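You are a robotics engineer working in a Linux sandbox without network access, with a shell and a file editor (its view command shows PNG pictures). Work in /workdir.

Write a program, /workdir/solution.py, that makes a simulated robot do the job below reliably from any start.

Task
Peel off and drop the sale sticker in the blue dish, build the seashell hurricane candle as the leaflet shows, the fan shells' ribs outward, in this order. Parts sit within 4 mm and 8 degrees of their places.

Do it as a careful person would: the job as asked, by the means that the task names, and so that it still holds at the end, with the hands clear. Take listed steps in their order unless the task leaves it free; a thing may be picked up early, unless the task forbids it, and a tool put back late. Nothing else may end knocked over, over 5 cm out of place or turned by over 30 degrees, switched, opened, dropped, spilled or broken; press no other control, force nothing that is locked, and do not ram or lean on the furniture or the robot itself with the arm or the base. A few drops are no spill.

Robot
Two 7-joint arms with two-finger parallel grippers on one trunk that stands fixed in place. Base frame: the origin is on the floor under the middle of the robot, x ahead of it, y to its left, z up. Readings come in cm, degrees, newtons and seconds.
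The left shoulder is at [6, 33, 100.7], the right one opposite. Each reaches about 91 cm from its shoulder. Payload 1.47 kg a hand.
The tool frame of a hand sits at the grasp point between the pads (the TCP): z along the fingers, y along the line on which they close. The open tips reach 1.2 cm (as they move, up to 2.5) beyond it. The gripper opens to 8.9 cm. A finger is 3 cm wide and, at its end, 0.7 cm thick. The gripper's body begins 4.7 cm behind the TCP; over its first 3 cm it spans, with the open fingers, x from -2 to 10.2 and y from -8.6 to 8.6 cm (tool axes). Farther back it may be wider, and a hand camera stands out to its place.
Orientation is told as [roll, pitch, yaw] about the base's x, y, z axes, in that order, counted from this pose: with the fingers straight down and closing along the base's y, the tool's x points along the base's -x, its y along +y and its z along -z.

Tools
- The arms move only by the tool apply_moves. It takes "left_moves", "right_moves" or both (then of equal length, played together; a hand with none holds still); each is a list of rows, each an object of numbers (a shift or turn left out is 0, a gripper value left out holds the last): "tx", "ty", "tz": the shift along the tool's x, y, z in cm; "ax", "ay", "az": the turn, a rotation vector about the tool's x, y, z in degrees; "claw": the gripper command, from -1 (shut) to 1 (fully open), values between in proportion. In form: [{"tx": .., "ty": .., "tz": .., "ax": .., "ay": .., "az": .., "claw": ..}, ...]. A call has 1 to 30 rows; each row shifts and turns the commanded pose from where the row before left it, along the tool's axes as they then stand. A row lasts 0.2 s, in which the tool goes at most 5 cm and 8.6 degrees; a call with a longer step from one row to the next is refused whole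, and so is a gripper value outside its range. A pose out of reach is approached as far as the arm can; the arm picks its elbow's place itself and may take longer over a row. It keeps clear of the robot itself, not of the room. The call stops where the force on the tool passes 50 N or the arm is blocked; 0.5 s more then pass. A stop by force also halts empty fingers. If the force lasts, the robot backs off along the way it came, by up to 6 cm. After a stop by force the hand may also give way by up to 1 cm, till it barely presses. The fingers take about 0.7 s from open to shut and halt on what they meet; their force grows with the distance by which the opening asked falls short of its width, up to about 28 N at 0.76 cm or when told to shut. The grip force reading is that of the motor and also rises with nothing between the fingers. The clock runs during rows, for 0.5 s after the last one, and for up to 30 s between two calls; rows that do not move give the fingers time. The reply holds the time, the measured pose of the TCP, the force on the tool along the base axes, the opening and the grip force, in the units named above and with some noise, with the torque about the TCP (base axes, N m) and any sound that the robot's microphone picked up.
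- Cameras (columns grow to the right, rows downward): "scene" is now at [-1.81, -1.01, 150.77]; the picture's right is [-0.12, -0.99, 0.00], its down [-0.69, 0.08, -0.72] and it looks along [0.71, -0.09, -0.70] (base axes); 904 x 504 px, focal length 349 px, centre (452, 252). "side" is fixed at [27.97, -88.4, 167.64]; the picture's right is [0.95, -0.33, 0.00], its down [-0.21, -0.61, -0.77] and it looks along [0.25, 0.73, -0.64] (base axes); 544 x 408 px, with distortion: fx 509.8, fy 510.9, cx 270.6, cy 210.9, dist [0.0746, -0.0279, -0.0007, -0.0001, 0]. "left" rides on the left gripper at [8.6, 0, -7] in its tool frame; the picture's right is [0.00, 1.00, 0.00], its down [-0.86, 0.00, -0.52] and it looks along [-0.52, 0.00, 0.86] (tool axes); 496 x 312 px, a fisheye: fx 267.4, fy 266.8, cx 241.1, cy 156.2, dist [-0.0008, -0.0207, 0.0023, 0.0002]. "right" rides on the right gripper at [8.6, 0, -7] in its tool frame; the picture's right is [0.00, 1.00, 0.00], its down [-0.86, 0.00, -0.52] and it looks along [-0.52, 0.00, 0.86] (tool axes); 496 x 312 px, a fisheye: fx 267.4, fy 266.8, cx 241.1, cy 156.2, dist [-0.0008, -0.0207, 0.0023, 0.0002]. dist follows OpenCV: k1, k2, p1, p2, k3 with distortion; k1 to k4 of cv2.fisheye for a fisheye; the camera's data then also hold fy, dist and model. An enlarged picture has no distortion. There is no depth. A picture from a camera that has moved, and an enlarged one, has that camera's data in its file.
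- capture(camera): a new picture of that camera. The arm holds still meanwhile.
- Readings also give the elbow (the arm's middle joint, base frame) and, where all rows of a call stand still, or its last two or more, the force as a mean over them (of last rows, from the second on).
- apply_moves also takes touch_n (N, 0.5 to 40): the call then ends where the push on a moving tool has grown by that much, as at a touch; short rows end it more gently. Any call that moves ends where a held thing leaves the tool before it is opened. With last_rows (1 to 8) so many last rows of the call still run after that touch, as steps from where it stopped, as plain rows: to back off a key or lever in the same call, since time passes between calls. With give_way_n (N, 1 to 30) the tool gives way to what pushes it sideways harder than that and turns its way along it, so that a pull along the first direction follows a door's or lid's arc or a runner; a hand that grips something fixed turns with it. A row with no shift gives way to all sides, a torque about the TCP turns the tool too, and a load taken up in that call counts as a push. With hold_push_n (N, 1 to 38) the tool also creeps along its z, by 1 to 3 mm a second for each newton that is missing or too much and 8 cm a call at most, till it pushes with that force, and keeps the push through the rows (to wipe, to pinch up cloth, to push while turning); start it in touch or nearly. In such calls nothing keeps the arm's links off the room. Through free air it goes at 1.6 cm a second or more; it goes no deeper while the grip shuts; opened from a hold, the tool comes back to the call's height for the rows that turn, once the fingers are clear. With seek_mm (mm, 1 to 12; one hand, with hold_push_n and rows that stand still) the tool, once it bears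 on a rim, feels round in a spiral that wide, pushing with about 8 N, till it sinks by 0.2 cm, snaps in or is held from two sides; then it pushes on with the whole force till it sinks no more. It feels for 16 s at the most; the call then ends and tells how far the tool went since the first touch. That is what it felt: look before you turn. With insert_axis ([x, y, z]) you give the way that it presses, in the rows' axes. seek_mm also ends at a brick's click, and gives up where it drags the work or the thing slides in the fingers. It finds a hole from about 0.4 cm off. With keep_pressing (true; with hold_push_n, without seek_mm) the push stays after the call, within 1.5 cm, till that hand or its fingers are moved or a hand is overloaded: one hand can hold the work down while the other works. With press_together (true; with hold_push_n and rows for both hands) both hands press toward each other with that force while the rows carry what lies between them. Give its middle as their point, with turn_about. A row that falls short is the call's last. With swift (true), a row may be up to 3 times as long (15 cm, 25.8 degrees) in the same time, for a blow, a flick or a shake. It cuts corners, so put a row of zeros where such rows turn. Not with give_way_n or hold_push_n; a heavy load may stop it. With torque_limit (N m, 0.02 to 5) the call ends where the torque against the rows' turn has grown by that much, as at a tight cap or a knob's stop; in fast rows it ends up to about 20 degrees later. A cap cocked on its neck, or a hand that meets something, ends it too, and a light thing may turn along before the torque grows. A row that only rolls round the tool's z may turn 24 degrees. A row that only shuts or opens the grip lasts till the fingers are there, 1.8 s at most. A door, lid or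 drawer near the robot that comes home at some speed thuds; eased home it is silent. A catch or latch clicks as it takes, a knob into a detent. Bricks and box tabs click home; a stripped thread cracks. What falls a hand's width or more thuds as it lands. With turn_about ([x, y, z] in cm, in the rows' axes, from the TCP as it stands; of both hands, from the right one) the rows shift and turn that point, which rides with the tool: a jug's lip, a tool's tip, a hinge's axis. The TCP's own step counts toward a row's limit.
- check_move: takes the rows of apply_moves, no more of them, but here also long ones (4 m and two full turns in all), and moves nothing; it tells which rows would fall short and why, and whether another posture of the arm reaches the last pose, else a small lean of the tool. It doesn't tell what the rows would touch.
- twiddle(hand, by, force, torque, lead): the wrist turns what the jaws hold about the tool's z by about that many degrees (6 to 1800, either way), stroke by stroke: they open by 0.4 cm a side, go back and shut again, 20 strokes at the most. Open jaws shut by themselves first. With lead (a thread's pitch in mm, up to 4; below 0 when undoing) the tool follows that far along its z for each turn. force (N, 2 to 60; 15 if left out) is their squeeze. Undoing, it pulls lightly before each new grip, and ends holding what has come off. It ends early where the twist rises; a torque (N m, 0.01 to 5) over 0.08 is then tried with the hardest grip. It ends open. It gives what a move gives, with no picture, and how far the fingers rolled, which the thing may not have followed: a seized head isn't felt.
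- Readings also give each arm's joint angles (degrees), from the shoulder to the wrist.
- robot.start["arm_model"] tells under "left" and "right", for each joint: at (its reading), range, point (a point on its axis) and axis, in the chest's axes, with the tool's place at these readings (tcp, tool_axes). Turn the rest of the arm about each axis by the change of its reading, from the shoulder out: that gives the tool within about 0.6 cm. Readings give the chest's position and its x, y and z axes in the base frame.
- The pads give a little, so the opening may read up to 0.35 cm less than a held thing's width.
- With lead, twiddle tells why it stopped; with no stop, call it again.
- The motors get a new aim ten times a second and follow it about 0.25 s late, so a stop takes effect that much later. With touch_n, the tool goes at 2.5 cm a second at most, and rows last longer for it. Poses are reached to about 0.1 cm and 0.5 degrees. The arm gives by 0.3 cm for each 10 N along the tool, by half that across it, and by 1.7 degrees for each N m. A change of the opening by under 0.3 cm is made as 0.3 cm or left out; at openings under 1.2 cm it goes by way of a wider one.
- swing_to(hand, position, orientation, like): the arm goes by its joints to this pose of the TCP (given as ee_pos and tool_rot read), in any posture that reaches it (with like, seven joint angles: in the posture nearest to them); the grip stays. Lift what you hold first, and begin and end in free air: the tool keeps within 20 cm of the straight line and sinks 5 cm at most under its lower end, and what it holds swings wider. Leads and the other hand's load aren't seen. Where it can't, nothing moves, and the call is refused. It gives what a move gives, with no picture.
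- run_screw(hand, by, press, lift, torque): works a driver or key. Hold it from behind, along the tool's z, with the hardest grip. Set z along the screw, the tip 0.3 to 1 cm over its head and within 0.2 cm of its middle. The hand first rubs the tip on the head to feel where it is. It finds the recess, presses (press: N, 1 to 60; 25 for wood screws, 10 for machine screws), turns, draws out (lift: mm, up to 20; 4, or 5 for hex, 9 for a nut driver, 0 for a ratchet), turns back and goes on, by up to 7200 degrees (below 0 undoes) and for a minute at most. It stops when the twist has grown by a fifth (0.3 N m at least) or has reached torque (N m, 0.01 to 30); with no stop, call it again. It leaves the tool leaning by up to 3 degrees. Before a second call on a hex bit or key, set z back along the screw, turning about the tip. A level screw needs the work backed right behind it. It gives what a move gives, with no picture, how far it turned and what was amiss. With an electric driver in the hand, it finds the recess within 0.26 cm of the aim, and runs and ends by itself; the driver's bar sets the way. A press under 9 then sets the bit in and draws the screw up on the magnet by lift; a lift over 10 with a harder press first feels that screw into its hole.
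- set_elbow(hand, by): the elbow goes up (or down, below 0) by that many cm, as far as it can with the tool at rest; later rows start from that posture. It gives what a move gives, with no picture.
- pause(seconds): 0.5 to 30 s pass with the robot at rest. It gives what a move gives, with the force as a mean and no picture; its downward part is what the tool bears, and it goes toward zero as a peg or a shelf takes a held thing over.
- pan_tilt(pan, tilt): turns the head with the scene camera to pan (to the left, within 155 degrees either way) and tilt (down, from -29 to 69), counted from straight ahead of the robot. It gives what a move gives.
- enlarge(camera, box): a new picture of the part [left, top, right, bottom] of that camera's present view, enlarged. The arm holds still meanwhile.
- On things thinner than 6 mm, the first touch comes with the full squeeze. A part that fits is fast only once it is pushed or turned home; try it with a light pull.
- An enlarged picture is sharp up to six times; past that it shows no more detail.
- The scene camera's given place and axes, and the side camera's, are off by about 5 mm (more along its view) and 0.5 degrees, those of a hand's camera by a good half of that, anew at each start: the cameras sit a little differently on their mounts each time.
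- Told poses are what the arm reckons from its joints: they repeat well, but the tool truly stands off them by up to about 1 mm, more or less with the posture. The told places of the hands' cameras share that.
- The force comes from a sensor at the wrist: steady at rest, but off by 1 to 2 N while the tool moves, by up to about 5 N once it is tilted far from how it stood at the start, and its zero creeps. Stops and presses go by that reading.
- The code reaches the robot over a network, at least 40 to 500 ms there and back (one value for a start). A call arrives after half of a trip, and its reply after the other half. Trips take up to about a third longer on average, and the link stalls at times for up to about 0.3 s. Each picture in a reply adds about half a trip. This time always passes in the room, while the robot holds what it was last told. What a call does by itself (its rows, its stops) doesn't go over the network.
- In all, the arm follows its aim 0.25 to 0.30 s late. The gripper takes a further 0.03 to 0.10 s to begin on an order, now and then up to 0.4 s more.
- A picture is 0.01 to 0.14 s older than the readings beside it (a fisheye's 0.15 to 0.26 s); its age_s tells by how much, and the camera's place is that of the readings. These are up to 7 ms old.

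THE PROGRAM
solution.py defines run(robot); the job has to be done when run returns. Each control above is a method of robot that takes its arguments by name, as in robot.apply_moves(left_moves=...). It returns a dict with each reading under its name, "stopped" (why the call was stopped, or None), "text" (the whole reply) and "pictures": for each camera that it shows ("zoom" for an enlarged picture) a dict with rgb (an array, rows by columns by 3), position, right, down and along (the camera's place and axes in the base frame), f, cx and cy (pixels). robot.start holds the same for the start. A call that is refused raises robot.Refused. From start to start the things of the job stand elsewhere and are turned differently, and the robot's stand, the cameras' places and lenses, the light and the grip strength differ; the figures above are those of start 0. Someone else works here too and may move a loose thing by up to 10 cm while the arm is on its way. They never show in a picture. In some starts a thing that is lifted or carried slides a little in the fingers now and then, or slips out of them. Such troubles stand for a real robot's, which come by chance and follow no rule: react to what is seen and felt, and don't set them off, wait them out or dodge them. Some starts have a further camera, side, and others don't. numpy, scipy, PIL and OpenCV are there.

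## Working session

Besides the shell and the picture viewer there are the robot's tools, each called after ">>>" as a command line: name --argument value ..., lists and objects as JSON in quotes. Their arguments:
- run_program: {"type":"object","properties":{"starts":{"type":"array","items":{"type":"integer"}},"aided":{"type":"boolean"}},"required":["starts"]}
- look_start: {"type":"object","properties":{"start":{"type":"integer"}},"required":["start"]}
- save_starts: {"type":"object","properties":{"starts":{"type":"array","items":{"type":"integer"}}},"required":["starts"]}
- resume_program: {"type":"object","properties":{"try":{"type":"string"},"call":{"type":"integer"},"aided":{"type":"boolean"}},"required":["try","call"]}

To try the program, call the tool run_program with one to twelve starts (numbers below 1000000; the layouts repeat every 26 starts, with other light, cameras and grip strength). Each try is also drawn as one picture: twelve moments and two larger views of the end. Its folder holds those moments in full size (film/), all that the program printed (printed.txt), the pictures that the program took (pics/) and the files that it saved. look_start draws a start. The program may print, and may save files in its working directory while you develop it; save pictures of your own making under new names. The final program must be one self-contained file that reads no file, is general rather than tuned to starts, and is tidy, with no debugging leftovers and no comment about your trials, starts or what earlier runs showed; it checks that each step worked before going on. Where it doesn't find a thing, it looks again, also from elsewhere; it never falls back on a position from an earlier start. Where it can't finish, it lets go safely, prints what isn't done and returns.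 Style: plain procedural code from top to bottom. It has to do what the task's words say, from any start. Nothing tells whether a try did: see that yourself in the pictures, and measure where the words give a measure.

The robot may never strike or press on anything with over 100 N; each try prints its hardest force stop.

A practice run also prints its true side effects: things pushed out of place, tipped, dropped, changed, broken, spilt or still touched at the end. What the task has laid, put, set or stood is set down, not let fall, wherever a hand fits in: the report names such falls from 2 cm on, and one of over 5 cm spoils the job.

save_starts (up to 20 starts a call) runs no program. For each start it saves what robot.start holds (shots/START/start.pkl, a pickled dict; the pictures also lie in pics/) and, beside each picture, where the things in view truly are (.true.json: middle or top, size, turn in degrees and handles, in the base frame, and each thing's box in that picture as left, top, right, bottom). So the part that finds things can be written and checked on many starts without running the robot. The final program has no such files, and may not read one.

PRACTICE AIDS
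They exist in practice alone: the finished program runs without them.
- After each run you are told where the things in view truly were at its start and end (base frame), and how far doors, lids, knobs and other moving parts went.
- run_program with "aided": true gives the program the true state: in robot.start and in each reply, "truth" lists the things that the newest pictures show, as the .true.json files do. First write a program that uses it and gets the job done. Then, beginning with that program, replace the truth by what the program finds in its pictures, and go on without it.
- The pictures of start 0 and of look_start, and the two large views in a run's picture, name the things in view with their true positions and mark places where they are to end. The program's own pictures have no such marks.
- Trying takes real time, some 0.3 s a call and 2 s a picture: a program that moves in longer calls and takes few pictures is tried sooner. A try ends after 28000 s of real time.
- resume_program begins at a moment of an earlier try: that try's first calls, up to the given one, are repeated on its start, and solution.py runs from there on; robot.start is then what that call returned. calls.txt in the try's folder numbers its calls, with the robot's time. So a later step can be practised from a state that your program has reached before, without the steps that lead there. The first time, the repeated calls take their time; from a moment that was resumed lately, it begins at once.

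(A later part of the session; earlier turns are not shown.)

```bash
cd /workdir && cat p3_world.py p4_move.py
```

```text
# ---------------------------------------------------------------- what stands where, and the room round it
# A body is a stack of discs (x, y, height, radius) in the thing's own axes.

BODY = {kind: np.array(discs, float) for kind, discs in {
    "bed": [(0, 0, 1.2, 7.5)],
    "dish": [(0, 0, 0, 3), (0, 0, 2, 4.3)],
    "fan": [(0, y, h, 0.5) for y, h in ((-0.4, 0), (0.4, 0), (-1.4, 2.5), (1.4, 2.5), (-1.4, 3.7), (-0.7, 4.3), (0, 4.4), (0.7, 4.3), (1.4, 3.7))],
    "spiral": [(0, 0, h, r) for h, r in ((0, 0.6), (1.4, 0.65), (2.5, 1.05), (3.3, 1), (4.4, 0.7), (5.6, 0.3))],
    "glass": [(0, 0, h, 2.8) for h in (0, 3.1, 6.2)],
    "candle": [(0, 0, h, 2.25) for h in (0, 2.3, 4.6, 6.9)] + [(0, 0, 7.6, 0.2)],
    "chimney": [(0, 0, h, 6.4) for h in (0, 6, 12)],
}.items()}
SEATS = ([dict(kind="fan", p=heading(a) * 4.6, Q=yawed(a), sunk=1.2) for a in (0, 90, 180, 270)]
         + [dict(kind="spiral", p=heading(a) * 4.6, Q=yawed(a), sunk=1.2) for a in (45, 135, 225, 315)]
         + [dict(kind=kind, p=UP * z, Q=np.eye(3), sunk=sunk) for kind, z, sunk in (("glass", 0, 1.2), ("candle", 0.6, 5.6), ("chimney", 0, 1.2))])
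RACK_SEATS = ([dict(kind="fan", p=hole + [5.95, 0, 0], Q=yawed(180), sunk=1) for hole in RACK_HOLES]
              + [dict(kind="spiral", p=hole, Q=np.eye(3), sunk=1) for hole in RACK_HOLES])
PITCHER = np.array([(1, 49, 105.6, 5.6), (-3.5, 44, 104.5, 2.2), (0, 48, 93, 9.2)])


def laden_bed_outline(eye):
    """The outline of the bed with its base, and with the shells and the glass that have been set in it."""
    parts = [[np.repeat(a, len(eye), 0) for a in OUTLINE["bed"](eye)], OUTLINE["base"](eye)]
    for place in [SEATS[k] for k in S["seated"] if k < 9]:
        P, T = OUTLINE[place["kind"]]((eye - place["p"]) @ place["Q"])
        parts.append((P @ place["Q"].T + place["p"], T @ place["Q"].T * (P[..., 2:] > 1.2)))
    return [np.concatenate(a, 1) for a in zip(*parts)]


OUTLINE["laden bed"] = laden_bed_outline


def on_board(x, y, z):
    """Base frame points from places along the board's axes, at the level z."""
    x, y, z = np.broadcast_arrays(x, y, z)
    return np.stack([x, y, z - BOARD], -1) @ S["board"]["Q"].T + S["board"]["p"]


def level(points, margin=0):
    """Height of the counter, the board, the rack or the bed under the points."""
    x, y, _ = np.moveaxis((points - S["board"]["p"]) @ S["board"]["Q"], -1, 0)
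    board = (abs(x) < 11.3 + margin) & (abs(y) < 33 + margin)
    rack = (abs(x - 4.45) < 5.45 + margin) & (abs(y - 21.1) < 10.8 + margin)
    bed = length((points - S["bed"]["p"])[..., :2]) < 7.5 + margin
    return np.select([bed, rack, board], [WAX, RACK, BOARD], COUNTER)


def safe_level(points):
    """Like level, but high behind and beside the work, where the leaflet, the tray and the kitchen's things stand."""
    x, y, _ = np.moveaxis((points - S["board"]["p"]) @ S["board"]["Q"], -1, 0)
    tall = (x > 13 + 0.25 * (points[..., 2] - COUNTER)) & (y < -12) | (x > 27) | (x > -20) & (abs(y) > 55)
    low = (x > 12) & (y < 10) | (x > 15) & (y > 25.5)
    return np.where(tall, 115, np.where(low, COUNTER + 2.2, level(points, 0.2)))


def seat(number):
    return carried(dict(SEATS[number], seat=number), S["bed"]["p"], S["bed"]["Q"])


def target(number):
    """Where the hand brings a seat's part: the glass's rim stops the fingers just short of the candle's seat."""
    place = seat(number)
    short = 1.1 * (place["kind"] == "candle")
    return dict(place, p=place["p"] + short * UP, sunk=place["sunk"] - short)


def others(thing=None):
    """Everything that stands on the counter or in the bed, except the thing."""
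    number = thing and thing.get("seat")
    name = thing and thing.get("name")
    return [t for t in S["loose"] if t["name"] != name] + [seat(k) for k in S["seated"] if k != number]


def surface_of(thing):
    discs = BODY[thing["kind"]]
    points = discs[:, None, :3] + discs[:, None, 3:] * heading(np.arange(0, 360, 30))
    return points.reshape(-1, 3) @ thing["Q"].T + thing["p"]


def columns(things):
    """The things as upright columns (x, y, top, radius)."""
    rows = [np.c_[on_board(*PITCHER[:, :3].T), PITCHER[:, 3]]]
    for t in things + [S["bed"]]:
        discs = BODY[t["kind"]]
        rows.append(np.c_[discs[:, :3] @ t["Q"].T + t["p"] + np.outer(discs[:, 3], UP) * length(t["Q"][2, :2]), discs[:, 3]])
    return np.vstack(rows)


def clearance(points, things):
    """The least distance of each batch of points from the things."""
    least = np.full(points.shape[:-2], 9.0)
    low, high = points.reshape(-1, 3).min(0), points.reshape(-1, 3).max(0)
    for x, y, top, radius in columns(things):
        if top > low[2] - 3 and low[0] - 3 - radius < x < high[0] + 3 + radius and low[1] - 3 - radius < y < high[1] + 3 + radius:
            beside, above = np.hypot(points[..., 0] - x, points[..., 1] - y) - radius, points[..., 2] - top
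            least = np.minimum(least, (np.maximum(beside, above) + 0.3 * np.clip(np.minimum(beside, above), 0, None)).min(-1))
    return least


def tip_length(width):
    return 2.5 - 5.75 * (1 - np.sqrt(1 - ((width / 2 - 0.8) / 5.75) ** 2))


def gripper_boxes(width):
    """The gripper as boxes (low corner, high corner) in the tool's axes; the fingers come first."""
    a, e = width / 2, tip_length(width)
    finger = [((-1.55, a, e - 1), (1.6, a + 0.7, e)), ((-1.55, a, e - 4.2), (1.6, a + 1.4, e - 1)),
              ((-1.6, a + 1, e - 5), (1.6, a + 2.8, e - 3)), ((-1.6, a + 1, -7), (1.6, min(8.6, a + 4.9), e - 4.5))]
    body = [((-2.2, -5.2, -7.7), (2.2, 5.2, -4.7)), ((-4.5, -5.2, -25), (4.5, 5.2, -7.7)), ((3, -2.3, -11), (10.4, 2.3, -4.7))]
    return np.vstack([finger, np.multiply(finger, [1, -1, 1]), body])


def gripper_points(width):
    clouds = []
    for (low, high), step in zip(gripper_boxes(width), [0.8, 1.1, 1.7, 2] * 2 + [2.6, 4.6, 2.5]):
        cloud = grid(*[np.linspace(a, b, 1 + int(np.ceil(abs(b - a) / step))) for a, b in zip(low, high)])
        clouds.append(cloud[(np.isclose(cloud, low) | np.isclose(cloud, high)).sum(1) >= 1 + (cloud[:, 2] < high[2] - 0.01)])
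    return np.vstack(clouds)


def placed(points, p, R):
    return points @ np.swapaxes(R, -1, -2) + p[..., None, :]

# ---------------------------------------------------------------- moving the arms

PARKED = {"left": (np.array([24, 44, 118.0]), 100), "right": (np.array([24, -44, 118.0]), -100)}


def tool_axes(camera_side, lean=0):
    """Fingers down and the camera toward camera_side; a lean above 0 lowers the camera."""
    return leaning(camera_side, lean) * [1, -1, -1]


def pose(hand):
    turned = Rotation.from_euler("xyz", S["reading"][hand + "_tool_rot"], degrees=True).as_matrix()
    return np.array(S["reading"][hand + "_ee_pos"], float), turned * [-1, 1, -1]


def opening(hand):
    return max(0.0, S["reading"][hand + "_opening"])


def held(hand):
    return S["held"][hand] and carried(S["held"][hand], *pose(hand))


def arm_links(hand):
    """Point clouds whose hulls hold the arm's links."""
    model, R, shift, joints = S["arm_model"][hand], np.eye(3), np.array(S["reading"]["chest position"]), []
    for point, axis, at, now in zip(model["point"], model["axis"], model["at"], S["reading"][hand + "_joint angles"]):
        joints.append((R @ point + shift, R @ axis))
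        Q = turn(np.multiply(axis, now - at))
        R, shift = R @ Q, shift + R @ (point - Q @ point)
    (upper, _), (elbow, _), (wrist, forearm), _, (flange, _) = joints[2:]
    corners = [SHOULDER[hand], upper, elbow, wrist + forearm * (forearm @ (elbow - wrist)), wrist, flange - 10 * pose(hand)[1][:, 2], flange]
    ball = 5.5 * unit(grid(*[[-1, 0, 1]] * 3))
    return [np.vstack([a + ball, b + ball]) for a, b in zip(corners, corners[1:])]


def stretch(hand, p, R):
    """The wrist's distance from the shoulder (64.8 at most) and the last joint's turn from the middle of its range."""
    d = np.einsum("...i,...ij->...j", p - SHOULDER[hand], R) - [0, 0, 24.68]
    return np.hypot(d[..., 2], length(d[..., :2]) - 7.6), abs(azimuth(d))


def within_reach(hand, p, R):
    """The orientation, leaned outward as far as the arm needs to reach p."""
    leaned = turn(np.outer(np.arange(0, 41, 1), unit(np.cross(p - SHOULDER[hand], UP)))) @ R
    return leaned[np.argmax(stretch(hand, p, leaned)[0] < 64.1)]


def between(hand, start, end, step):
    """Poses a row apart, from start to end, that keep the last joint off its stop."""
    ends = []
    for p, R in (start, end):
        axis = np.cross(R[:, 2], UP)
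        tilt = unit(axis) * np.degrees(np.arctan2(length(axis), -R[2, 2]))
        ahead = azimuth(p - 24.68 * R[:, 2] - SHOULDER[hand])
        ends.append(np.r_[p, tilt, ahead + wrap(azimuth((turn(tilt).T @ R)[:, 0]) - ahead)])
    change = ends[1] - ends[0]
    if length(change[:2]) < 6 and abs(wrap(change[6])) < 20:
        change[6] = wrap(change[6])
    count = int(max(length(change[:3]) / step, (length(change[3:6]) + abs(change[6])) / 8.3)) + 1
    return [(x[:3], turn(x[3:6]) @ tool_axes(x[6])) for x in ends[0] + np.outer(np.arange(1, count + 1) / count, change)]


def send(hand, rows, **options):
    S["reading"] = S["robot"].apply_moves(**{hand + "_moves": rows}, **options)
    return S["reading"]["stopped"]


def claw(width):
    return float(np.clip(width / 8.89 * 2 - 1, -1, 1))


def set_jaws(hand, width):
    send(hand, [{"claw": claw(width)}])


def wait():
    S["reading"] = S["robot"].pause(seconds=0.5)


def move(hand, goals, step=4.5, width=None, **options):
    """Goes through the poses; returns why it stopped early, or None."""
    rows, (p, R) = [], pose(hand)
    for goal in goals:
        for next_p, next_R in between(hand, (p, R), goal, step):
            change = np.r_[(next_p - p) @ R, np.degrees(Rotation.from_matrix(R.T @ next_R).as_rotvec())]
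            rows.append(dict(zip(("tx", "ty", "tz", "ax", "ay", "az"), map(float, change))))
            p, R = next_p, next_R
    if width is not None:
        rows[0]["claw"] = claw(width)
    for first in range(0, len(rows), 30):
        if send(hand, rows[first:first + 30], **options):
            return S["reading"]["stopped"]
    if length(pose(hand)[0] - p) > 0.7 or np.trace(pose(hand)[1].T @ R) < 2.995:
        return "the arm fell short"


def check(condition, trouble):
    if not condition:
        raise RuntimeError(trouble)


def go(hand, goals, **options):
    stopped = move(hand, goals, **options)
    check(not stopped, f"the {hand} hand stopped on its way: {stopped}")


def rise(hand, by, step=4.5):
    p, R = pose(hand)
    return move(hand, [(p + by * UP, within_reach(hand, p + by * UP, R))], step)


def travel(hand, p, R, width=None):
    """Goes up, across at the lowest height that clears everything, and down to the pose; ends with the elbow up."""
    (p0, R0), load = pose(hand), S["held"][hand]
    points = np.vstack([gripper_points(opening(hand)), gripper_points(width or opening(hand))] + ([surface_of(load)] if load else []))
    for z in max(p0[2], p[2]) + np.arange(0, 30):
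        above = [np.r_[p0[:2], z], np.r_[p[:2], z]]
        across = [(above[0], R0)] + between(hand, (above[0], R0), (above[1], R), 4.4)
        across = [(a, within_reach(hand, a, B)) for a, B in across]
        cloud = placed(points, *map(np.array, zip(*across)))
        if S["unsure"]:
            if cloud[..., 2].min() > 107:
                break
        elif cloud[..., 2].min() > 99 and clearance(cloud, others(load)).min() > 1.2 and (cloud[..., 2] > safe_level(cloud)).all():
            break
    up, down = [[(a, within_reach(hand, a, B)) for a, B in between(hand, *leg, 4.4)[:-1]] for leg in (((p0, R0), (above[0], R0)), ((above[1], R), (p, R)))]
    if width is not None and z > p0[2] + 0.5:
        go(hand, up + across[:1])
        up, across = [], across[1:]
    go(hand, up + across + down + [(p, R)], width=width)
    aside = unit(np.cross(p - 24.68 * R[:, 2] - SHOULDER[hand], UP))
    if abs((S["reading"][hand + "_elbow"] - SHOULDER[hand]) @ aside) > 5:
        S["reading"] = S["robot"].set_elbow(hand=hand, by=20)


def park(hand):
    p, side = PARKED[hand]
    if length(pose(hand)[0] - p) > 2:
        travel(hand, p, tool_axes(side))


def other_hand(hand):
    return "left" if hand == "right" else "right"
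```

```bash
cd /workdir && cat p5_find.py
```

```text
# ---------------------------------------------------------------- looking

def mount(hand):
    p, R = pose(hand)
    return dict(position=p + R @ LENS, right=R[:, 1], down=R @ np.cross(LENS_AXIS, [0, 1, 0]), along=R @ LENS_AXIS)


def enlarged(camera, aim, half):
    """A sharp picture that reaches about half (cm) to each side of aim, or None if the camera doesn't see it."""
    place = {} if camera == "scene" else mount(camera)
    lens = dict(S["lenses"][camera], **place)
    q = np.array([lens["right"], lens["down"], lens["along"]]) @ (aim - lens["position"])
    off_axis = np.arctan2(length(q[:2]), q[2])
    middle = lens["f"] * unit(q[:2]) * (np.tan(off_axis) if camera == "scene" else off_axis) + [lens["cx"], lens["cy"]]
    size = np.array(lens["rgb"].shape[1::-1])
    reach = lens["f"] * half / length(q) * np.array([size[0] / size[1] if camera == "scene" else 1, 1])
    box = np.r_[np.clip(middle - reach, 0, size), np.clip(middle + reach, 0, size)]
    if q[2] < 0 or (box[2:] - box[:2] < reach).any():
        return None
    picture = S["robot"].enlarge(camera=camera, box=[int(v) for v in box])["pictures"]["zoom"]
    return as_view(dict(picture, **place), camera, aim)


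def as_view(picture, camera, aim):
    solids = [placed(grid(*zip(low, high)), *pose(hand)) for hand in SHOULDER
              for low, high in gripper_boxes(opening(hand))[:6 if hand == camera else None]]
    solids += [link for hand in SHOULDER if hand != camera for link in arm_links(hand)]
    return hide([dict(picture, camera=camera, aim=aim, solids=solids)], [])[0]


def hide(views, things):
    """Marks what the grippers and the opaque things cover in the views."""
    for view in views:
        mask, (eye, axes) = np.zeros(view["rgb"].shape[:2], np.uint8), camera_pose(view)
        for points in view["solids"] + [surface_of(t) for t in things if t["kind"] not in ("glass", "chimney")]:
            if ((points - eye) @ axes[:, 2]).min() > 1:
                cv2.fillConvexPoly(mask, cv2.convexHull(pixels(view, points).astype(np.int32)), 1)
        view.update(hidden=cv2.dilate(mask, np.ones((5, 5), np.uint8)) > 0, band=None)
    return views


def unobstructed(views, thing):
    """The views, with what stands in front of the thing marked as hidden, and so the part of a peg that is sunk."""
    for view in views:
        distance = length((centre_of(thing) - view["position"])[:2])
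        hide([view], [t for t in others(thing) if length((centre_of(t) - view["position"])[:2]) < distance])
        if thing["kind"] in ("fan", "spiral") and level(thing["p"]) - thing["p"][2] > 0.7:
            view["band"] = level(thing["p"]), np.inf
    return views


def look(cameras, aim, half):
    wait()
    views = [enlarged(camera, aim, half) for camera in cameras]
    return [view for view in views if view]


def look_from(hand, aim, side, distance, half):
    """Takes a hand's camera to about that distance from aim, on that side as seen from its shoulder."""
    ahead, lowest = azimuth(aim - SHOULDER[hand]), 107.5 if S["unsure"] else 100
    lean, swing, extra = grid(np.arange(0, 41, 8), np.arange(-45, 46, 15), np.arange(0, 17, 2)).T
    R = turn(np.outer(lean, heading(ahead - 90))) @ tool_axes(ahead + side + swing)
    p = aim - R @ LENS - R @ LENS_AXIS * (distance + extra)[:, None]
    reach, roll = stretch(hand, p, R)
    cloud = placed(gripper_points(8.89), p, R)
    free = (cloud[..., 2].min(1) > lowest) & (S["unsure"] or (clearance(cloud, others()) > 1.5) & (cloud[..., 2] > safe_level(cloud)).all(1))
    cost = np.where(free & (reach < 63.5) & (roll < 150), lean + 0.7 * abs(swing) + 2 * extra, np.inf)
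    if np.isinf(cost.min()):
        return []
    park(other_hand(hand))
    travel(hand, p[cost.argmin()], R[cost.argmin()], 8.89)
    views = look([hand], aim, half)
    if S["calibrated"][hand] < 0.9:
        calibrate(hand)
    return views


def calibrate(hand):
    """Finds how a hand's camera sits on its mount from the open fingers' edges, and keeps the best fit so far."""
    (p, R), before = pose(hand), S["correction"][hand]
    view = enlarged(hand, p + 0.5 * R[:, 2], 7)
    view["hidden"][:] = False
    S["correction"][hand] = np.zeros(6)
    score = snap(dict(kind="fingers", p=p, Q=R), view, (0.5, 0.3, 0.15, 0.1), np.array([0.2] * 3 + [0.3] * 3), True)["score"]
    if score > S["calibrated"][hand]:
        S["calibrated"][hand] = score
    else:
        S["correction"][hand] = before


def colour_at(view, points):
    """The colour ratios at points, and which of the points show in the view."""
    u = pixels(view, points)
    i, j, shown = usable(view, u[..., 0] + 1j * u[..., 1])
    return colours(view)[i, j, 1:], shown


def blue(ratios):
    return ratios[..., 0] < -0.12


def yellow(ratios):
    return (ratios[..., 1] > 1.3) & (ratios[..., 0] < 0.42 * ratios[..., 1])


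def share(views, points, colour):
    """For each batch of points, the part of them that shows in this colour."""
    samples = [colour_at(view, points) for view in views]
    return sum((colour(ratios) & shown).sum(-1) for ratios, shown in samples) / (sum(shown.sum(-1) for _, shown in samples) + 1)


def orange(ratios):
    return (ratios[..., 1] > 0.8) & (ratios[..., 0] > 0.2)


def pink(ratios):
    return ratios[..., 0] - 0.45 * ratios[..., 1] > 0.09


# ---------------------------------------------------------------- finding the things

TINT = {"fan": pink, "candle": orange, "dish": blue}
LEAST_SCORE = {"fan": 0.3, "spiral": 0.3, "glass": 0.35, "candle": 0.4, "chimney": 0.38}
STEP = {"fan": 0.25, "spiral": 0.2, "glass": 0.25, "candle": 0.4, "chimney": 0.5}


def tinted(thing, views):
    """Whether the thing's middle has the colour of its kind."""
    core = centre_of(thing) + grid(span(0, 0.3, 0.15), span(0, 0.3, 0.15), span(0.3, 0.6, 0.15)) @ thing["Q"].T
    if thing["kind"] == "spiral":
        return paleness(views, centre_of(thing)[None])[0] > 0
    return thing["kind"] not in TINT or share(views, core, TINT[thing["kind"]]) > 0.5


def places(middle, half, step):
    """Points round middle that lie within the working area, at the level of what is under them."""
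    points = grid(span(middle[0], half, step), span(middle[1], half, step), [COUNTER])
    x, y, _ = ((points - S["board"]["p"]) @ S["board"]["Q"]).T
    free = np.hypot(x - PITCHER[2, 0], y - PITCHER[2, 1]) > PITCHER[2, 3]
    points = points[free & (x > -13) & (x < np.where(y > 13, 22, 13)) & (abs(y) < 44)]
    return np.c_[points[:, :2], level(points)]


def resting(kind, points, fallen):
    """The poses in which a thing may stand, or else lie or lean, with its middle over the points."""
    if fallen:
        towards, tilt = grid(np.arange(0, 360, 15), [55, 90] if kind == "spiral" else [90]).T
        Q, lift = leaning(towards, tilt), np.where(tilt < 90, 2, BODY[kind][:, 3].max())
    elif kind == "chimney":
        Q, lift = leaning(np.arange(0, 361, 45), np.r_[0, [9] * 8]), MIDDLE[kind] + np.r_[0, [0.8] * 8]
    else:
        Q = yawed(np.arange(0, 360, 15) if kind == "fan" else [0])
        lift = np.full(len(Q), MIDDLE[kind])
    p = points[:, None] + np.outer(lift, UP) - Q[:, :, 2] * MIDDLE[kind]
    return p.reshape(-1, 3), np.tile(Q, (len(points), 1, 1))


def refit(thing, views):
    """Fits a thing anew near its pose, keeping an upright one upright on its level."""
    views = unobstructed(views, thing)
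    if thing["kind"] == "chimney":
        return settle(thing, views, [0.4, 0.4, 0.3], [3, 3, 0], BROAD)
    if tilt_of(thing["Q"]) > 12:
        return settle(thing, views, [0.25] * 3, [7] * 3)
    return settle(thing, views, [0.25, 0.25, 0], [0, 0, 5 * (thing["kind"] == "fan")])


def standing_poses(kind, middle, half):
    p, Q = resting(kind, places(middle, half, STEP[kind]), False)
    for t in [carried(t, S["board"]["p"], S["board"]["Q"]) for t in RACK_SEATS] + [seat(k) for k in range(len(SEATS))]:
        if t["kind"] == kind and abs(t["p"] - middle)[:2].max() < half + 1:
            p, Q = np.vstack([p, [t["p"]]]), np.vstack([Q, [t["Q"]]])
    return p, Q


def standing_ones(kind, views, middle, half, count):
    found = [refit(t, views) for t in peaks(kind, hide(views, others()), *standing_poses(kind, middle, half), 0.4 * STEP[kind], count)]
    return [t for t in found if tinted(t, views)]


def paleness(views, centres):
    """How much whiter the views are at the centres than round them, as a spiral shell is."""
    ring = np.vstack([heading(np.arange(0, 360, 45)) * 0.45, heading(np.arange(0, 360, 30)) * 2.2])
    total, count = 0, 0.2
    for view in views:
        ratios, shown = colour_at(view, centres[:, None] + ring)
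        warm = np.where(shown, ratios @ [-0.5, 1], 0.3)
        seen = shown[:, :8].mean(1) > 0.6
        contrast = np.clip(np.percentile(warm[:, 8:], 65, axis=1) - warm[:, :8].mean(1), -0.08, 0.08)
        total, count = total + seen * np.where(warm[:, :8].mean(1) > 0.1, contrast, -0.08), count + seen
    return total / count


def distinctness(kind, views, p, Q, blur):
    """Agreement that a long straight edge can't give: it has to fall off along the thing's axis."""
    score = agreement(kind, views, p, Q, blur)
    best, result = np.argsort(-score)[:4000], score - 1
    p, Q = p[best], Q[best]
    shifted = np.maximum(*[agreement(kind, views, p + shift * Q[:, :, 2], Q, blur) for shift in (-3, 3)])
    colour = 2 * paleness(views, p + Q[:, :, 2] * MIDDLE[kind]) if kind == "spiral" else 0
    result[best] = score[best] - 0.7 * np.clip(shifted, 0, None) + colour
    return result


def fallen_ones(kind, views, middle, half, count):
    """Scans each view alone, as the height of a fallen thing is open, and then asks all views along that line of sight."""
    points, found = places(middle, half, 1.25 * STEP[kind]), []
    for view in hide(views, others()):
        likely = points[np.maximum(*[paleness([view], points + z * UP) for z in (1, 2)]) > 0.025] if kind == "spiral" else points
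        for t in peaks(kind, [view], *resting(kind, likely, True), 0.4 * STEP[kind], count, distinctness) if len(likely) else []:
            ray = centre_of(t) - view["position"]
            height, swing, tilt = grid(span(0, 1.4, 0.2), [-10, 0, 10, 170, 180, 190], np.arange(40, 111, 10)).T
            Q = leaning(azimuth(t["Q"][:, 2]) + swing, tilt)
            found += peaks(kind, views, centre_of(t) + np.outer(height / ray[2], ray) - Q[:, :, 2] * MIDDLE[kind], Q, 0.1, 1, distinctness)
    found = [refit(t, views) for t in sorted(found, key=lambda t: -t["score"])[:2 * count]]
    return [dict(t, score=distinctness(kind, views, t["p"][None], t["Q"][None], 0.04)[0]) for t in found]


def blobs(kind, views, middle, half, count):
    """The places that show in the kind's colour from all sides."""
    points, found = places(middle, half, 0.4), []
    if not views or not len(points):
        return found
    radius, height = {"fan": (0.5, 1.8), "candle": (1.6, 2.3), "dish": (3.6, 1.3)}[kind]
    disc = np.vstack([heading(np.arange(0, 360, 30)) * radius * k for k in (0.3, 0.7, 1)]) + height * UP
    score = share(views, points[:, None] + disc, TINT[kind])
    while len(found) < count and score.max() > 0.35:
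        near = length((points - points[score.argmax()])[:, :2]) < radius + 2
        found.append(dict(kind=kind, p=points[near & (score > 0.9 * score.max())].mean(0), Q=np.eye(3), score=score.max()))
        score = np.where(near, 0, score)
    return found


def patch_of_sticker(glass, turned):
    across, height = grid(span(0, 16, 4), span(5.6, 2.1, 0.3)).T
    return (heading(np.add.outer(turned, across)) * 2.85 + np.outer(height, UP)) @ glass["Q"].T + glass["p"]


def with_sticker(glass, views):
    """The glass with its x axis turned to where the sticker shows."""
    angles = np.arange(-30, 31, 2) if glass.get("sticker") else np.arange(-180, 180, 2)
    score = share(hide(views, []), patch_of_sticker(glass, angles), yellow)
    if score.max() < 0.06:
        return glass
    weight = np.clip(score - 0.7 * score.max(), 0, None) * (abs(wrap(angles - angles[score.argmax()])) < 30)
    return dict(glass, Q=glass["Q"] @ yawed(azimuth(weight @ heading(angles))), sticker=True)


def best(found):
    return max(found, key=lambda t: t["score"], default=None)


def same_turn(bed):
    """The bed looks alike every quarter turn; this keeps the numbering of its seats."""
    turned = azimuth(bed["Q"][:, 0]) - azimuth(S["bed"]["Q"][:, 0])
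    return dict(bed, Q=bed["Q"] @ yawed(wrap(turned, 90) - turned))


def find_bed():
    """Finds the bed with the head camera, wherever it stands; says whether it did."""
    S["lenses"]["scene"] = S["robot"].capture(camera="scene")["pictures"]["scene"]
    whole = as_view(S["lenses"]["scene"], "scene", np.array([54, 0, WAX]))
    x, y, _ = peaks("bed", [whole], *upright(span(54, 20, 0.4), span(0, 32, 0.4), [BED_FLOOR]), 0.3)[0]["p"]
    views = look(["scene"], np.array([x, y, WAX]), 10)
    rough = peaks("bed", views, *upright(span(x, 0.8, 0.2), span(y, 0.8, 0.2), [BED_FLOOR], np.arange(0, 90, 3)), 0.1)[0]
    bed = settle(dict(same_turn(rough), kind="laden bed"), views, [0.3, 0.3, 0], [0, 0, 4], BROAD[2:])
    if bed["score"] > 0.25:
        S["bed"] = dict(bed, kind="bed")
    return bed["score"] > 0.25


def measure_bed(views):
    """Measures the bed in a hand camera's view; says whether it stands about where it did."""
    covering = S["loose"] + [held(hand) for hand in SHOULDER if held(hand)]
    bed = settle(dict(S["bed"], kind="laden bed"), hide(views, covering), [0.5, 0.5, 0], [0, 0, 3], BROAD[2:] + (0.03, 0.03))
    found = bed["score"] > 0.33 - 0.012 * len(S["seated"])
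    if found:
        S["bed"] = dict(bed, kind="bed")
    return found


def find_board(views):
    """The board with its rack is the frame for everything that lies round the bed."""
    x, y, _ = S["bed"]["p"]
    rough = peaks("board", views, *upright(span(x, 12, 0.3), span(y, 16, 0.3), [BOARD], span(0, 6, 1.5)), 0.2)[0]
    S["board"] = settle(rough, views, [0.3, 0.3, 0], [0, 0, 0.7])
    check(S["board"]["score"] > 0.2, "the board wasn't found")


def sits_in(thing, place):
    turned = thing["kind"] == "fan" and thing["Q"][:, 0] @ place["Q"][:, 0] < 0.9
    return length(centre_of(thing) - centre_of(place)) < 0.4 and tilt_of(thing["Q"]) < 8 and not turned


def in_place(place, views):
    """Whether the thing that belongs there shows in the place."""
    seen = settle(place, unobstructed(views, place), [0.1, 0.1, 0.1], [2, 2, 0])
    return seen["score"] > 0.8 * LEAST_SCORE[place["kind"]] and sits_in(seen, place) and (place["kind"] != "fan" or tinted(seen, views))


def sight(thing, views):
    """The thing as it now shows at or near its place, or None."""
    seen, least = refit(thing, views), LEAST_SCORE[thing["kind"]]
    if tilt_of(thing["Q"]) < 12 and "seat" not in thing and seen["score"] < 1.5 * least:
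        for other in peaks(thing["kind"], views, *standing_poses(thing["kind"], thing["p"], 3), 0.1):
            other = refit(dict(thing, **other), views)
            seen = other if other["score"] > seen["score"] + 0.1 else seen
    if seen["score"] < (least if tinted(seen, views) else 1.5 * least):
        return None
    return with_sticker(seen, views) if thing.get("sticker") else seen


def inspect(thing):
    """Looks closely from two sides at a thing that may have fallen over; returns it as it lies, or None."""
    centre, kind = centre_of(thing), thing["kind"]
    hand = min(SHOULDER, key=lambda h: length(centre - SHOULDER[h]))
    views = look_from(hand, centre, 135, 20, 6) + look_from(hand, centre, -135, 20, 6)
    if len(views) < 2:
        return None
    trials = grid(*[span(0, 0.4, 0.4)] * 3, np.arange(0, 360, 10), [0, 40, 55, 70, 85, 100])
    Q = leaning(trials[:, 3], trials[:, 4])
    p = centre + trials[:, :3] - Q[:, :, 2] * MIDDLE[kind]
    seen = refit(peaks(kind, unobstructed(views, thing), p, Q, 0.1, 1, distinctness)[0], views)
    score = distinctness(kind, views, seen["p"][None], seen["Q"][None], 0.04)[0]
    return dict(seen, score=score) if score > 0.4 and tinted(seen, views) else None


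def missing(kind):
    wanted = max(1, sum(s["kind"] == kind for s in SEATS))
    return wanted - sum(t["kind"] == kind for t in others())


def is_new(thing):
    return all(length((centre_of(t) - centre_of(thing))[:2]) > 0.8 * BODY[t["kind"]][:, 3].max() + 1.1 for t in others())


def note(found, least=0):
    """Adds the best of the things found to the loose or the seated ones, as far as some are still missing."""
    for thing in sorted(found, key=lambda t: -t["score"]):
        if thing["score"] > least and missing(thing["kind"]):
            seats = [k for k, s in enumerate(SEATS) if s["kind"] == thing["kind"] and sits_in(thing, seat(k))]
            if seats and seats[0] not in S["seated"]:
                S["seated"].append(seats[0])
            elif is_new(thing):
                S["named"] += 1
                S["loose"].append(dict(thing, name=S["named"]))


def search(areas):
    """Looks for all that is missing in areas, which are (views, middle, half the width)."""
    note([t for area in areas for t in blobs("dish", *area, 1)])
    for kind in ("candle", "chimney", "glass", "fan", "spiral"):
        if missing(kind):
            spots = [(views, t["p"], 2) for views, *rest in areas for t in blobs(kind, views, *rest, 5)] if kind in TINT else areas
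            note([t for spot in spots for t in standing_ones(kind, *spot, 1 if kind in TINT else 6)], 1.15 * LEAST_SCORE[kind])
    for kind in ("candle", "spiral"):
        if missing(kind):
            spots = [(views, t["p"], 3) for views, *rest in areas for t in blobs(kind, views, *rest, 1)] if kind in TINT else areas
            tried = []
            for thing in sorted([t for spot in spots for t in fallen_ones(kind, *spot, 4)], key=lambda t: -t["score"]):
                if missing(kind) and len(tried) < 4 and is_new(thing) and all(length(centre_of(thing) - c) > 2 for c in tried):
                    tried.append(centre_of(thing))
                    note([t for t in [inspect(thing)] if t])


def survey():
    """Finds the bed, the board and every loose thing anew, and checks what has been set."""
    S["unsure"], S["loose"] = True, []
    for hand in SHOULDER:
        park(hand)
    for pan in (-6, -25, 15):
        if pan != S["pan"]:
            S["robot"].pan_tilt(pan=pan, tilt=46)
            S["pan"], S["correction"]["scene"] = pan, np.zeros(6)
        if find_bed():
            break
    else:
        check(False, "the wax bed wasn't found")
    middle, rough = S["bed"]["p"] + 1.2 * UP, S["bed"]
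    head = [look(["scene"], middle + [2, y, 0], half) for y, half in ((0, 10), (-24, 15), (24, 15))]
    views = look_from("right", middle, 135, 24, 9)
    if not measure_bed(views):
        check(measure_bed(look_from("right", middle, -135, 24, 9)), "the wax bed couldn't be measured")
    S["correction"]["scene"][:3] += camera_pose(head[0][0])[1].T @ (S["bed"]["p"] - rough["p"])
    snap(S["bed"], hide(head[0], others())[0], (0.3, 0.1), np.array([0.5, 0.5, 0.7, 0.5, 0.5, 0.5]), True)
    S["seated"] = [k for k in S["seated"] if in_place(seat(k), views + head[0])]
    find_board(head[1] + head[2])
    areas = []
    for hand, y, views in (("right", -22, head[1]), ("left", 22, head[2])):
        middle = on_board(2, y, 94)
        areas.append((views + look_from(hand, middle, 140, 34, 21) + look_from(hand, middle, -140, 34, 21), middle, 22))
    S["board"] = settle(S["board"], areas[1][0], [0.2, 0.2, 0], [0, 0, 0.4])
    search(areas)
    for x, y in grid([-5, 11], [36, 18, 0, -18, -36]):
        if any(missing(kind) for kind in BODY if kind != "bed"):
            hand, middle = "left" if y > 0 else "right", on_board(x, y, 93)
            search([(look_from(hand, middle, 135, 26, 13) + look_from(hand, middle, -135, 26, 13), middle, 10)])
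    if S["sticker"] == "on the glass":
        S["loose"] = [with_sticker(t, areas[int(t["p"][1] > S["bed"]["p"][1])][0]) if t["kind"] == "glass" else t for t in S["loose"]]
    S["unsure"] = False
```

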